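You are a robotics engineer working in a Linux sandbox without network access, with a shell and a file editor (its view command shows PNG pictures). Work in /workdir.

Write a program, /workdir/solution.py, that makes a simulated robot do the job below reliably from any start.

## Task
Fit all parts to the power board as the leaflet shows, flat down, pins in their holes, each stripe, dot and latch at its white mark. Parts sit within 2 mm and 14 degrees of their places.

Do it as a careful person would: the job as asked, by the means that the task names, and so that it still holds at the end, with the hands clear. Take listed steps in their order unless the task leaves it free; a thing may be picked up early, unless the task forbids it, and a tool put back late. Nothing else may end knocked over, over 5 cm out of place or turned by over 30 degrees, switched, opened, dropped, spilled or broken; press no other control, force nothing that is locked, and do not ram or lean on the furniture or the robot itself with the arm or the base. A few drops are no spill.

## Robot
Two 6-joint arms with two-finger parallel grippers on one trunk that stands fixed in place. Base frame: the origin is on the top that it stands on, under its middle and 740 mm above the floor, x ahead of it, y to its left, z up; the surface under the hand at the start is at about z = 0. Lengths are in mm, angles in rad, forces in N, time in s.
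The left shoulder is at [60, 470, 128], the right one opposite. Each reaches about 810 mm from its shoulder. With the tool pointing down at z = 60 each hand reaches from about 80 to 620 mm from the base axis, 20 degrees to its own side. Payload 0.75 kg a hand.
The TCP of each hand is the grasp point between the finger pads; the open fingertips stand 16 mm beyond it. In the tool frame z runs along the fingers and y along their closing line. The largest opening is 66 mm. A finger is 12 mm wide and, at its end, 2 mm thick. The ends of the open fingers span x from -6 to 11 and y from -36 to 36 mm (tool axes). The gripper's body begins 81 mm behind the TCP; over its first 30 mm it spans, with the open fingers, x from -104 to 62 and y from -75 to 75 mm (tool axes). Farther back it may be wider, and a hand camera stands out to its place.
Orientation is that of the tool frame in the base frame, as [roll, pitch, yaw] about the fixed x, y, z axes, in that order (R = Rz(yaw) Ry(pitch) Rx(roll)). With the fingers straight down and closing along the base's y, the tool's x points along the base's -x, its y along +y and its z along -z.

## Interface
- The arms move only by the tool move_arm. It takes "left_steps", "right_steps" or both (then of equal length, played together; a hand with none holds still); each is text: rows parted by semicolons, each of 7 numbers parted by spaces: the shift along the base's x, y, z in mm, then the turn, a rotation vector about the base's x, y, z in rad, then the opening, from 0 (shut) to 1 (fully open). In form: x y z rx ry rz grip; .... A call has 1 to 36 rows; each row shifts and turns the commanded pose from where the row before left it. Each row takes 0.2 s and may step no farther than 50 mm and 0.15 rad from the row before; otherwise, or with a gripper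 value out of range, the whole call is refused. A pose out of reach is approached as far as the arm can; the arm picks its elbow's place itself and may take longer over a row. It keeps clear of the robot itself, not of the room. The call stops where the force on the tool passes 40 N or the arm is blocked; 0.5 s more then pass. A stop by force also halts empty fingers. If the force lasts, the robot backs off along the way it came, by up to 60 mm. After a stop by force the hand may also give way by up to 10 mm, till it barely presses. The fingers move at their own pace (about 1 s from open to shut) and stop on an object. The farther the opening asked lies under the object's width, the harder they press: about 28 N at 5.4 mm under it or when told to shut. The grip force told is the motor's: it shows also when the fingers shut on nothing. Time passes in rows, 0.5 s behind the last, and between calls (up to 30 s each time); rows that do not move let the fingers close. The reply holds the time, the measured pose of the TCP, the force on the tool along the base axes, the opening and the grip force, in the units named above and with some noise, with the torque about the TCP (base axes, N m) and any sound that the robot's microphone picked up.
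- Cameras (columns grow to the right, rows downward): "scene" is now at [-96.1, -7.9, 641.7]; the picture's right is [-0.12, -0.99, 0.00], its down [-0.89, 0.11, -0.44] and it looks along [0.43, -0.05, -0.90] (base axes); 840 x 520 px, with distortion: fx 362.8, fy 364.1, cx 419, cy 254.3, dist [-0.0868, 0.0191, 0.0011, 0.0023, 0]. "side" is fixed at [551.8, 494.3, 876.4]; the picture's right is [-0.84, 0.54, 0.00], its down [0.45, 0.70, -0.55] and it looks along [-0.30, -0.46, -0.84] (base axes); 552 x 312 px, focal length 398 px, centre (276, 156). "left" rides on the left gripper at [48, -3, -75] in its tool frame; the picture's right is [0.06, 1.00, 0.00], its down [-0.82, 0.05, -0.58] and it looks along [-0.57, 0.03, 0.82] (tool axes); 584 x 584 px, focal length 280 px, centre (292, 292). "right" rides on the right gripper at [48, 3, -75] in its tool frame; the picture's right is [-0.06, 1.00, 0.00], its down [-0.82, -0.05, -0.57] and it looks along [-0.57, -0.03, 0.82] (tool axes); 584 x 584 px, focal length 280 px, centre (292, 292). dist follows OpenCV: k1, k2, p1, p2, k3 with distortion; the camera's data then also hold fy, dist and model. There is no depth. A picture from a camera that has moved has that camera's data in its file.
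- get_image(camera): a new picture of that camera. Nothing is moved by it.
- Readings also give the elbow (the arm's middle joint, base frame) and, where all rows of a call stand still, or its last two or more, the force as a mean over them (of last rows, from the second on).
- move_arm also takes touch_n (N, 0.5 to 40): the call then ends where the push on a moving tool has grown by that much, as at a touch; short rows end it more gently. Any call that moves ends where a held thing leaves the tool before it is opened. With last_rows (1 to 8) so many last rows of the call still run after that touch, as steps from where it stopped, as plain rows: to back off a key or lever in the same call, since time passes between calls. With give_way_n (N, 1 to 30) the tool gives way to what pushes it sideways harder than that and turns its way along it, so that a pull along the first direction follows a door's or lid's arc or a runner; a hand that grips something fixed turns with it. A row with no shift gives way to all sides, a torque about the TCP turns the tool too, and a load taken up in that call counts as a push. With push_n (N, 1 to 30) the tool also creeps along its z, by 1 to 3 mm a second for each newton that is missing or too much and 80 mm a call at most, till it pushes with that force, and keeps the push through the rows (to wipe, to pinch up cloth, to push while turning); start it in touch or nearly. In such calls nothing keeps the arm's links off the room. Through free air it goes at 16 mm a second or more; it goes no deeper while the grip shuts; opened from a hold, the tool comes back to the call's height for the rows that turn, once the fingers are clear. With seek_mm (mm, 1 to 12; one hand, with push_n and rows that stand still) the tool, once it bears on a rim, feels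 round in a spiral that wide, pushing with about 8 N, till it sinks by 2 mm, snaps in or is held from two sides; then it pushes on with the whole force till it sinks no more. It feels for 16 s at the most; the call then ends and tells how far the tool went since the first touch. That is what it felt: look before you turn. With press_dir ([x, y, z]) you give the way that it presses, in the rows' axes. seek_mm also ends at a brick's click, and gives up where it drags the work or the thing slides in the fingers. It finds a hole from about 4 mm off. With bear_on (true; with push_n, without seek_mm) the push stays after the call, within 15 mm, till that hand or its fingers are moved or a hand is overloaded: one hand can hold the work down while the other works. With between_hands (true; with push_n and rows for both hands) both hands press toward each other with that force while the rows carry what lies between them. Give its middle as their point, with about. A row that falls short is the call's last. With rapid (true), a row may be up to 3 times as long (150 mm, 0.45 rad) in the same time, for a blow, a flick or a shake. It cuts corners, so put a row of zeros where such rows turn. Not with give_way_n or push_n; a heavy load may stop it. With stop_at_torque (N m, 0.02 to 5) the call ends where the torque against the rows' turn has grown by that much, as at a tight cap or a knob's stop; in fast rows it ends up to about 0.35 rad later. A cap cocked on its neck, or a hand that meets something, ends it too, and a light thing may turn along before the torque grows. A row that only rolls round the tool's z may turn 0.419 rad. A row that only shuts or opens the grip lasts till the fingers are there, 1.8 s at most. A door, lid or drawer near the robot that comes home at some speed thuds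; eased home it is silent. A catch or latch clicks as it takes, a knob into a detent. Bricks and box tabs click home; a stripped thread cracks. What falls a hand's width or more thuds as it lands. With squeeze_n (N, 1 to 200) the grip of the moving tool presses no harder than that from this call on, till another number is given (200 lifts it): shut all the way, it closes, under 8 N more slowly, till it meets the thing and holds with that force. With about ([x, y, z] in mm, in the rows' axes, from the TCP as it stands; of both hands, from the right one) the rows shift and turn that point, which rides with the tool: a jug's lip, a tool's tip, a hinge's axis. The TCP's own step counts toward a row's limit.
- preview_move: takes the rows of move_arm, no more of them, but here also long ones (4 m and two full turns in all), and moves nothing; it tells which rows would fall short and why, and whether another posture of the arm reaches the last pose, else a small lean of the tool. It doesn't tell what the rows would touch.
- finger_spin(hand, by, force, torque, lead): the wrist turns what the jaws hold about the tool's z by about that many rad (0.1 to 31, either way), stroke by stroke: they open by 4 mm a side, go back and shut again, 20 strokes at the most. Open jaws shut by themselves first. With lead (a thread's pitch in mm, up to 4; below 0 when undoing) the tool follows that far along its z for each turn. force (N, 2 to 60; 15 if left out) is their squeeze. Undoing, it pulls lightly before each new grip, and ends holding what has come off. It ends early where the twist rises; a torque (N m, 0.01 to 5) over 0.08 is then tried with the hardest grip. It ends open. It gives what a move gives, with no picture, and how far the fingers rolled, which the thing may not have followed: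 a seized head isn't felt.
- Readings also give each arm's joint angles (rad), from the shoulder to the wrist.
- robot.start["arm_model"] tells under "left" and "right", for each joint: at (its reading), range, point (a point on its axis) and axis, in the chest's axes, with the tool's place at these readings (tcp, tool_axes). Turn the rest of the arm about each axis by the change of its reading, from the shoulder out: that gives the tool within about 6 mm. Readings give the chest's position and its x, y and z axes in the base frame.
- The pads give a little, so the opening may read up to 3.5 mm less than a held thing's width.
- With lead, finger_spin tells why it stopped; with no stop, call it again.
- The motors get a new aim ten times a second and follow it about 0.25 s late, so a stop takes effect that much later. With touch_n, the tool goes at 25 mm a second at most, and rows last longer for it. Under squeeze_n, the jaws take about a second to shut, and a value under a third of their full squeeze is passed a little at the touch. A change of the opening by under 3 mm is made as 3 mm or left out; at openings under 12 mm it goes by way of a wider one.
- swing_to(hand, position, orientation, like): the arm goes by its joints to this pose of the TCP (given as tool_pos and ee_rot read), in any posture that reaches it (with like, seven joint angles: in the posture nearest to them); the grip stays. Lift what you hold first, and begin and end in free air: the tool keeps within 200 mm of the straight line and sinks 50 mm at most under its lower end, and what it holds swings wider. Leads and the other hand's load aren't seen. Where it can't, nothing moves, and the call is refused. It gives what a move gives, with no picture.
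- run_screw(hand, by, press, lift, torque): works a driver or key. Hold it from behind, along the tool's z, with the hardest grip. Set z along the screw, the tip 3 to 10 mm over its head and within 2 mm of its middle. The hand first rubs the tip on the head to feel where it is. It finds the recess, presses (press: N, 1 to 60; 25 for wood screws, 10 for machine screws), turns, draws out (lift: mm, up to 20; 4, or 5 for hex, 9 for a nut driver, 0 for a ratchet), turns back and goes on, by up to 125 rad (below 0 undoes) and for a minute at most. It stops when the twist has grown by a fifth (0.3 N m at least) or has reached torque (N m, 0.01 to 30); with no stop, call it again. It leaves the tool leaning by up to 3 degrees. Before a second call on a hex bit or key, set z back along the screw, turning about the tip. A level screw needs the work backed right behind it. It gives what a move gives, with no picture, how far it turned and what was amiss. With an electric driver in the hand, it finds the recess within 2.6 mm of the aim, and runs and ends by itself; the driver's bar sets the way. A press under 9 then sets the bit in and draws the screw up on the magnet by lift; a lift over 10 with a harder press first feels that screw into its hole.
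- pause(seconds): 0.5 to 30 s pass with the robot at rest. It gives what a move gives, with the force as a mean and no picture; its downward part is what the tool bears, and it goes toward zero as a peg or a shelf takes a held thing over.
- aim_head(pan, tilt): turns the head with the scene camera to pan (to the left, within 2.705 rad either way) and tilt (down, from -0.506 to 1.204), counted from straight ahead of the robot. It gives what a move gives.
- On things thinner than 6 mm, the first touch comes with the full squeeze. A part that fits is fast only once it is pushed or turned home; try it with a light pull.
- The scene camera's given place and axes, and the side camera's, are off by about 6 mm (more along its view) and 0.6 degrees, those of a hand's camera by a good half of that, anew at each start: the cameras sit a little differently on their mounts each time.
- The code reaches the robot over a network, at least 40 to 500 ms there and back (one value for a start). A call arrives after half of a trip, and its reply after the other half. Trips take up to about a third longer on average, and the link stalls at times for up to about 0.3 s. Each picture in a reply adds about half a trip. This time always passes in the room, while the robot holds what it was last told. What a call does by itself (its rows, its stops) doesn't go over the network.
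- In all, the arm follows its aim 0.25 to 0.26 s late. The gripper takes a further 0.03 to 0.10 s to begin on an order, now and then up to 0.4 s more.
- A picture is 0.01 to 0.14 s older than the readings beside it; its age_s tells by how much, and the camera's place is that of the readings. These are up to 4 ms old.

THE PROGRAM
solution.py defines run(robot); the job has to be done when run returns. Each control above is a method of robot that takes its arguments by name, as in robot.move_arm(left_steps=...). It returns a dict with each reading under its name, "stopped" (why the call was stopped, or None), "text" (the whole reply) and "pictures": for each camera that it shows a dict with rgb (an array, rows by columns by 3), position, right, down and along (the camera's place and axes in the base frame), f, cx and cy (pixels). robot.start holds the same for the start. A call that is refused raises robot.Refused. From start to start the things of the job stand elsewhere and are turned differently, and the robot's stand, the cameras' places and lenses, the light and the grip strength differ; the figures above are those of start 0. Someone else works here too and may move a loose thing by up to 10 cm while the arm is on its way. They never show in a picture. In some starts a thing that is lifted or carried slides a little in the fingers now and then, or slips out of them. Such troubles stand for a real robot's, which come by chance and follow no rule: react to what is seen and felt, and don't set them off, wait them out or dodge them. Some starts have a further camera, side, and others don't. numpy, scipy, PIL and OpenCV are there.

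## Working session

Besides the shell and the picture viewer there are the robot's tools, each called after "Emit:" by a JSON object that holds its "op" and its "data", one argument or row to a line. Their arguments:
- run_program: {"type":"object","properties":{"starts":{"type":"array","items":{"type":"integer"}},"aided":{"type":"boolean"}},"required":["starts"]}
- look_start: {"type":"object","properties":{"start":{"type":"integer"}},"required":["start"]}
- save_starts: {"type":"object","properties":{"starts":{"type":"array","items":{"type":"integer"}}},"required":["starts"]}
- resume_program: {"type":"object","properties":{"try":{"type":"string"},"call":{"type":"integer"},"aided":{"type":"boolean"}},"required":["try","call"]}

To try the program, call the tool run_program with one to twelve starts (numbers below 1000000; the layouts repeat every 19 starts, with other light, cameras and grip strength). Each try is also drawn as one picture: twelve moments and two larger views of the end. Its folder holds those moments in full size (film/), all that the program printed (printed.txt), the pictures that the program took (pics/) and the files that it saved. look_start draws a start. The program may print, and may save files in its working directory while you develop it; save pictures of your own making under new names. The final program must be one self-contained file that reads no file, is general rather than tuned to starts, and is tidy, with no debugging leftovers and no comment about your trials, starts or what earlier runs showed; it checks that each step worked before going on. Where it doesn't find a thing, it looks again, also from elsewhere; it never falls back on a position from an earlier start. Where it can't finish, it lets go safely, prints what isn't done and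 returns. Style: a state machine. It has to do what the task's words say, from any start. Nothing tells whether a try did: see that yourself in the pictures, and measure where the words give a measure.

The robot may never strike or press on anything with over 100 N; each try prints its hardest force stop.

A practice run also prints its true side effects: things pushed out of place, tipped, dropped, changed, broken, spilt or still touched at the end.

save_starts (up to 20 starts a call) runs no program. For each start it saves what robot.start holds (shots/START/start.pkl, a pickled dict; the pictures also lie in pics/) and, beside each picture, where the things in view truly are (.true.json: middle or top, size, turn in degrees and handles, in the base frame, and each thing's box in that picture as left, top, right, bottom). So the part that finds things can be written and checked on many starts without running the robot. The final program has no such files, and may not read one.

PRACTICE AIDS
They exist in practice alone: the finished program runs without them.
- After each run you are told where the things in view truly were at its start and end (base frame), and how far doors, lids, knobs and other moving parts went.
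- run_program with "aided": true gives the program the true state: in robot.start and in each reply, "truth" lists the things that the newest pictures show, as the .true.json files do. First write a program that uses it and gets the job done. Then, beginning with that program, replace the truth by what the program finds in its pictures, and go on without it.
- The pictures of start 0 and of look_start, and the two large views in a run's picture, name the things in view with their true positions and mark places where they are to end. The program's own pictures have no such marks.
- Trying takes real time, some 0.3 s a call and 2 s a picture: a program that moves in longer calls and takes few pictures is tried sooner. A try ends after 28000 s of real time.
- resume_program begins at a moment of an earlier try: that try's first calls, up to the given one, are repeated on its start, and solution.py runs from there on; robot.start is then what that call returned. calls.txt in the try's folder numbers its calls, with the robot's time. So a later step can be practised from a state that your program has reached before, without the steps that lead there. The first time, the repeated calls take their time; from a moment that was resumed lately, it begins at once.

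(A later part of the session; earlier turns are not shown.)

```bash
cd /workdir; ls; wc -l src/*.py dev/*.py
```

```text
dev
pics
runs
shots
solution.py
src
start0
tmp
    14 src/00_head.py
   168 src/10_geometry.py
   191 src/20_board.py
   219 src/30_parts.py
    53 src/35_colours.py
   219 src/40_vision.py
   122 src/50_arm.py
    10 dev/build.py
   986 dev/core.py
    49 dev/data.py
    39 dev/drv.py
    43 dev/kin.py
    41 dev/x1.py
    72 dev/x2.py
    55 dev/xcommon.py
  2281 total
```

```bash
cd /workdir; cat src/00_head.py src/10_geometry.py src/20_board.py
```

```text
"""Fits the seventeen parts to the power board, in the order of the leaflet."""
import functools
import itertools
import math
from dataclasses import dataclass, field

import cv2
import numpy as np
from scipy.ndimage import gaussian_filter
from scipy.optimize import least_squares
from scipy.spatial import ConvexHull
from scipy.spatial.transform import Rotation

cv2.setNumThreads(1)


# ---------------------------------------------------------------- geometry

EX, EY, EZ = np.eye(3)


def rx(a):
    c, s = math.cos(a), math.sin(a)
    return np.array([[1, 0, 0], [0, c, -s], [0, s, c]])


def ry(a):
    c, s = math.cos(a), math.sin(a)
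    return np.array([[c, 0, s], [0, 1, 0], [-s, 0, c]])


def rz(a):
    c, s = math.cos(a), math.sin(a)
    return np.array([[c, -s, 0], [s, c, 0], [0, 0, 1]])


def turn(vector):
    return cv2.Rodrigues(np.asarray(vector, float))[0]


def turn_vector(R):
    return Rotation.from_matrix(R).as_rotvec()


def pose(R=np.eye(3), p=(0, 0, 0)):
    T = np.eye(4)
    T[:3, :3], T[:3, 3] = R, p
    return T


def inv(T):
    return pose(T[:3, :3].T, -T[:3, :3].T @ T[:3, 3])


def carry(T, points):
    return np.asarray(points, float) @ T[:3, :3].T + T[:3, 3]


def small(x):
    """The pose made of a shift and a rotation vector."""
    return pose(turn(x[3:6]), x[:3])


def moved(T, shift=(0, 0, 0), spin=(0, 0, 0)):
    """T shifted along, and turned in its place about, the base's axes."""
    return pose(turn(spin) @ T[:3, :3], T[:3, 3] + shift)


def gap(A, B):
    """The shift and the turn, in the base's axes, that lead from B to A."""
    return np.r_[A[:3, 3] - B[:3, 3], turn_vector(A[:3, :3] @ B[:3, :3].T)]


def norm(v):
    return float(np.linalg.norm(v))


def unit(v):
    return np.asarray(v, float) / norm(v)


def wrap(angle):
    return (angle + np.pi) % (2 * np.pi) - np.pi


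def yaw_of(T):
    return math.atan2(T[1, 0], T[0, 0])


# ---------------------------------------------------------------- the arms' build

SIDES = {'left': 1.0, 'right': -1.0}
JOINT_MIN = np.array([-3.05, -1.81, 0.04, -3.05, -1.83, -3.05])
JOINT_MAX = np.array([3.05, 1.22, 3.10, 3.05, 2.19, 3.05])
UPPER_ARM, FOREARM, HAND = np.array([59.55, 0, 300.0]), 300.0, 199.7
DOWN = np.diag([-1.0, 1.0, -1.0])


def shoulder(side):
    return np.array([60.0, 470.0 * side, 128.0])


def links(side, q):
    """The tool's pose, the elbow and the wrist at the joint angles q."""
    upper = rz(-side * q[0]) @ ry(q[1])
    fore = upper @ ry(q[2])
    elbow = shoulder(side) + upper @ UPPER_ARM
    wrist = elbow + fore[:, 2] * FOREARM
    R = fore @ rz(-side * q[3]) @ ry(q[4]) @ rz(-side * q[5])
    return pose(R, wrist + R[:, 2] * HAND), elbow, wrist


def forward(side, q):
    return links(side, q)[0]


def inverse(side, T):
    """The joint angles that give the tool pose T, or None where it is too far."""
    w = T[:3, 3] - T[:3, 2] * HAND - shoulder(side)
    upper = norm(UPPER_ARM)
    cosine = (w @ w - upper ** 2 - FOREARM ** 2) / (2 * upper * FOREARM)
    if abs(cosine) > 1:
        return None
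    waist, bend = math.atan2(w[1], w[0]), math.acos(cosine)
    crook = math.atan2(UPPER_ARM[0], UPPER_ARM[2])
    lean = (math.atan2(math.hypot(w[0], w[1]), w[2]) - crook
            - math.atan2(FOREARM * math.sin(bend), upper + FOREARM * cosine))
    M = (rz(waist) @ ry(lean + bend + crook)).T @ T[:3, :3]
    return np.array([-side * waist, lean, bend + crook, -side * math.atan2(M[1, 2], M[0, 2]),
                     math.acos(min(1.0, max(-1.0, M[2, 2]))), -side * math.atan2(M[2, 1], -M[2, 0])])


def camera_mount(side):
    """The hand camera's pose in the tool frame, by the drawing."""
    return pose(rz(math.radians(90 - 3.42 * side)) @ rx(math.radians(-35.11)), (48, -2.9 * side, -75))


def tool_reading(reply, name):
    return pose(Rotation.from_euler('xyz', reply[name + '_ee_rot']).as_matrix(), reply[name + '_tool_pos'])


# ---------------------------------------------------------------- pictures

class View:
    """A picture without distortion, and the pose of its camera."""

    def __init__(self, picture):
        self.rgb = np.ascontiguousarray(picture['rgb'])
        self.f, self.centre = picture['f'], np.array([picture['cx'], picture['cy']]) - 0.5
        if picture.get('dist') is not None:
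            K = np.array([[self.f, 0, self.centre[0]], [0, self.f, self.centre[1]], [0, 0, 1]])
            raw = K.copy()
            raw[1, 1] = picture['fy']
            self.rgb = cv2.undistort(self.rgb, raw, np.asarray(picture['dist'], float), None, K)
        axes = np.array([picture['right'], picture['down'], picture['along']]).T
        self.told = pose(Rotation.from_matrix(axes).as_matrix(), picture['position'])
        self.pose, self.gain, self.tool, self.opening = self.told, np.ones(3), None, 0.0
        self.size = np.array(self.rgb.shape[1::-1])

    def project(self, points, camera=None):
        camera = self.pose if camera is None else camera
        local = (points - camera[:3, 3]) @ camera[:3, :3]
        return local[..., :2] / np.maximum(local[..., 2:], 1.0) * self.f + self.centre

    def rays(self, pixels):
        flat = (np.asarray(pixels, float) - self.centre) / self.f
        return np.concatenate([flat, np.ones_like(flat[..., :1])], -1) @ self.pose[:3, :3].T

    def ground(self, pixels, z):
        """Where these pixels lie if they are at the height z."""
        rays = self.rays(pixels)
        return self.pose[:3, 3] + rays * (z - self.pose[2, 3]) / np.minimum(rays[..., 2:], -1e-3)

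    def holds(self, pixels, margin=2):
        return ((pixels >= margin) & (pixels <= self.size - 1 - margin)).all(-1)

    def flatten(self, image, plane, half, step):
        """The image as seen square onto a plane (rows along its y), and where it is valid."""
        u, v = (np.arange(-round(h / step), round(h / step) + 1) * step for h in half)
        grid = plane[:3, 3] + u[None, :, None] * plane[:3, 0] + v[:, None, None] * plane[:3, 1]
        pixels = self.project(grid).astype(np.float32)
        return cv2.remap(image, pixels, None, cv2.INTER_LINEAR), self.holds(pixels)


# ---------------------------------------------------------------- the board

BOARD_Z = 24.0
BOARD_HALF = np.array([120.0, 75.0])


@dataclass
class Place:
    """A footprint: the part's kind, its middle on the board and its turn in degrees."""
    label: str
    kind: str
    at: tuple
    angle: float = 0.0

    @property
    def pose(self):
        return pose(rz(math.radians(self.angle)), (*self.at, 0))


PLACES = [
    Place('CN1', 'mains connector', (-100, -52)),
    Place('CN2', 'output connector', (103, 32), -90),
    Place('CN3', 'backlight connector', (103, -32), -90),
    Place('L2', 'drum choke', (26, -50)),
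    Place('K1', 'relay', (-60, 6)),
    Place('L1', 'line choke', (-99, 40)),
    Place('CX1', 'film capacitor', (-99, -8)),
    Place('CX2', 'film capacitor', (-60, 52)),
    Place('T1', 'large transformer', (26, -2)),
    Place('T2', 'small transformer', (-58, -46)),
    Place('C2', 'small capacitor', (69, 51)),
    Place('C3', 'small capacitor', (69, 17)),
    Place('C4', 'small capacitor', (69, -17), 180),
    Place('C5', 'small capacitor', (69, -51), 180),
    Place('C1', 'bulk capacitor', (-16, 40), 90),
    Place('D1', 'heat sink', (28, 52)),
    Place('Q1', 'heat sink', (-16, -16)),
]


def row_of(count, pitch, y=0.0):
    return [((k - (count - 1) / 2) * pitch, y) for k in range(count)]


PINS = {
    'mains connector': row_of(2, 8),
    'output connector': row_of(4, 6),
    'backlight connector': row_of(3, 6),
    'drum choke': row_of(2, 6),
    'relay': [(-3, 5), (7, 5), (-7, 0), (7, -5)],
    'line choke': row_of(2, 13, 5) + row_of(2, 13, -5),
    'film capacitor': row_of(2, 22.5),
    'large transformer': row_of(4, 5, 12) + row_of(2, 20, -12),
    'small transformer': row_of(3, 5, 7) + row_of(2, 10, -7),
    'small capacitor': row_of(2, 5),
    'bulk capacitor': row_of(2, 10),
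    'heat sink': row_of(2, 26, 1) + row_of(3, 5.45, -6),
}
FRAMES = {
    'mains connector': (18, 12), 'output connector': (28, 12), 'backlight connector': (22, 12),
    'relay': (21, 18), 'line choke': (24, 19), 'film capacitor': (28, 13),
    'large transformer': (34, 32), 'small transformer': (22, 22), 'heat sink': (36, 20),
}
RINGS = {'drum choke': 8.5, 'small capacitor': 8.5, 'bulk capacitor': 14.5}
TABS = {'mains connector': (-3, 6, 3, 9.5), 'output connector': (-3, 6, 3, 9.5),
        'backlight connector': (-3, 6, 3, 9.5), 'relay': (-13.5, -6, -10.5, 6)}
DOTS = {'large transformer': (-8, -18.2), 'small transformer': (-5, -13.2)}


def corners_of(x0, y0, x1, y1):
    return [(x0, y0), (x1, y0), (x1, y1), (x0, y1)]


class Print:
    """The white print of the board, drawn from its list of places, and its match to pictures."""
    HALF = BOARD_HALF + 12

    def __init__(self):
        step = 0.1
        sheet = np.full([2 * round(h / step) + 1 for h in self.HALF[::-1]], 200, np.uint8)
        keys = []

        def fill(T, outline, value):
            points = (carry(T, np.c_[outline, np.zeros(len(outline))])[:, :2] + self.HALF) / step
            cv2.fillPoly(sheet, [np.round(points * 16).astype(np.int32)], value, cv2.LINE_8, 4)

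        def disc(centre, radius, start=0.0, end=2 * np.pi):
            angles = np.linspace(start, end, 60)
            return np.add(centre, radius * np.c_[np.cos(angles), np.sin(angles)])

        fill(pose(), corners_of(*-BOARD_HALF, *BOARD_HALF), 50)
        for place in PLACES:
            T, kind, spots = place.pose, place.kind, list(PINS[place.kind])
            if kind in FRAMES:
                half = np.array(FRAMES[kind]) / 2
                fill(T, corners_of(*(-half - 0.3), *(half + 0.3)), 250)
                fill(T, corners_of(*(-half + 0.4), *(half - 0.4)), 50)
                spots += corners_of(*-half, *half)
            else:
                fill(T, disc((0, 0), RINGS[kind] + 0.3), 250)
                fill(T, disc((0, 0), RINGS[kind] - 0.4), 50)
                if kind != 'drum choke':
                    fill(T, disc((0, 0), RINGS[kind], np.pi / 2, 1.5 * np.pi), 250)
                    spots += [(0, RINGS[kind]), (0, -RINGS[kind])]
            if kind in TABS:
                fill(T, corners_of(*TABS[kind]), 250)
            if kind in DOTS:
                fill(T, disc(DOTS[kind], 1.6), 250)
            for pin in PINS[kind]:
                fill(T, disc(pin, 1.8), 200)
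                fill(T, disc(pin, 0.9), 15)
            keys += list(carry(T, np.c_[spots, np.zeros(len(spots))]))
        self.keys = np.array(keys)
        self.middles = np.array([place.pose[:3, 3] for place in PLACES])
        sheet = sheet.astype(np.float32)
        self.sheets = {n * step: cv2.GaussianBlur(sheet, (0, 0), 2.5 + 0.35 * n)[::n, ::n].copy()
                       for n in (5, 10, 30)}

    @staticmethod
    def whiteness(rgb):
        """0 on the board's brown, 1 on all that is white, grey or blue."""
        rgb = cv2.GaussianBlur(rgb.astype(np.float32), (0, 0), 0.6) + 6
        return np.clip((rgb[..., 2] / rgb[..., 0] - 0.4) / 0.4, 0, 1)

    def search(self, view, guess, reach, angles, scales=(1.0,)):
        """The best fit of the whole print near a guess: its score, pose and apparent scale."""
        step, best = 3.0, (-1.0, guess, 1.0)
        sheet, image = self.sheets[step], self.whiteness(view.rgb)
        for angle, scale in itertools.product(angles, scales):
            plane = guess @ pose(rz(angle))
            flat, valid = view.flatten(image, plane, (self.HALF + reach) * scale, step * scale / 2)
            flat[~valid] = 0.5
            scores = cv2.matchTemplate(cv2.pyrDown(flat), sheet, cv2.TM_CCOEFF_NORMED)
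            _, score, _, at = cv2.minMaxLoc(scores)
            if score > best[0]:
                shift = (np.array(at) * step - reach) * scale
                best = (score, plane @ pose(p=(*shift, 0)), scale)
        return best

    def marks(self, view, board, coarse, reach):
        """Points of the print and the pixels where they show, sought within reach of their guess."""
        step, radius, keys = (1.0, 17, self.middles) if coarse else (0.5, 9, self.keys)
        blue = view.rgb[..., 2].astype(np.float32)
        if coarse:
            blue = cv2.GaussianBlur(blue, (0, 0), 0.8)
        slack = math.ceil(reach / step)
        flat, valid = view.flatten(blue, board, self.HALF + slack * step, step)
        points, found = [], []
        for key in keys:
            x, y = np.round((key[:2] + self.HALF) / step).astype(int) - radius
            side = 2 * radius + 1
            window = np.s_[y:y + side + 2 * slack, x:x + side + 2 * slack]
            if not valid[y + slack:y + slack + side, x + slack:x + slack + side].all():
                continue
            scores = cv2.matchTemplate(flat[window], self.sheets[step][y:y + side, x:x + side],
                                       cv2.TM_CCOEFF_NORMED)
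            _, score, _, (i, j) = cv2.minMaxLoc(scores)
            if score < (0.5 if coarse else 0.75) or not (0 < i < 2 * slack and 0 < j < 2 * slack):
                continue
            peak = [0.5 * (a - c) / min(a - 2 * b + c, -1e-6)
                    for a, b, c in (scores[j, i - 1:i + 2], scores[j - 1:j + 2, i])]
            points.append(key)
            found.append(key + [*((np.array([i, j]) + peak - slack) * step), 0])
        if not points:
            return np.zeros((0, 3)), np.zeros((0, 2))
        return np.array(points), view.project(carry(board, found))

    def register(self, view, board, doubt):
        """Moves the view's camera, within its doubt (mm, rad), so that the print fits the picture.

        Gives the points of the print that fit and their pixels."""
        prior = view.pose
        stages = [(True, 9), (True, 4)] * (doubt[0] > 4) + [(False, 3)] + [(False, 1.5)]
        x = np.zeros(6)
        for coarse, reach in stages:
            points, pixels = self.marks(view, board, coarse, reach)
            if len(points) < 4:
                view.pose = prior
                return points[:0], pixels[:0]
            world, noise = carry(board, points), 1.5 if coarse else 0.3

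            def misses(x):
                return view.project(world, prior @ small(x)) - pixels

            x = least_squares(lambda x: np.r_[misses(x).ravel() / noise, x / np.repeat(doubt, 3)], x,
                              loss='soft_l1', x_scale=np.repeat([1, 0.005], 3), ftol=1e-4).x
            view.pose = prior @ small(x)
        good = np.linalg.norm(misses(x), axis=1) < 1.0
        return points[good], pixels[good]
```

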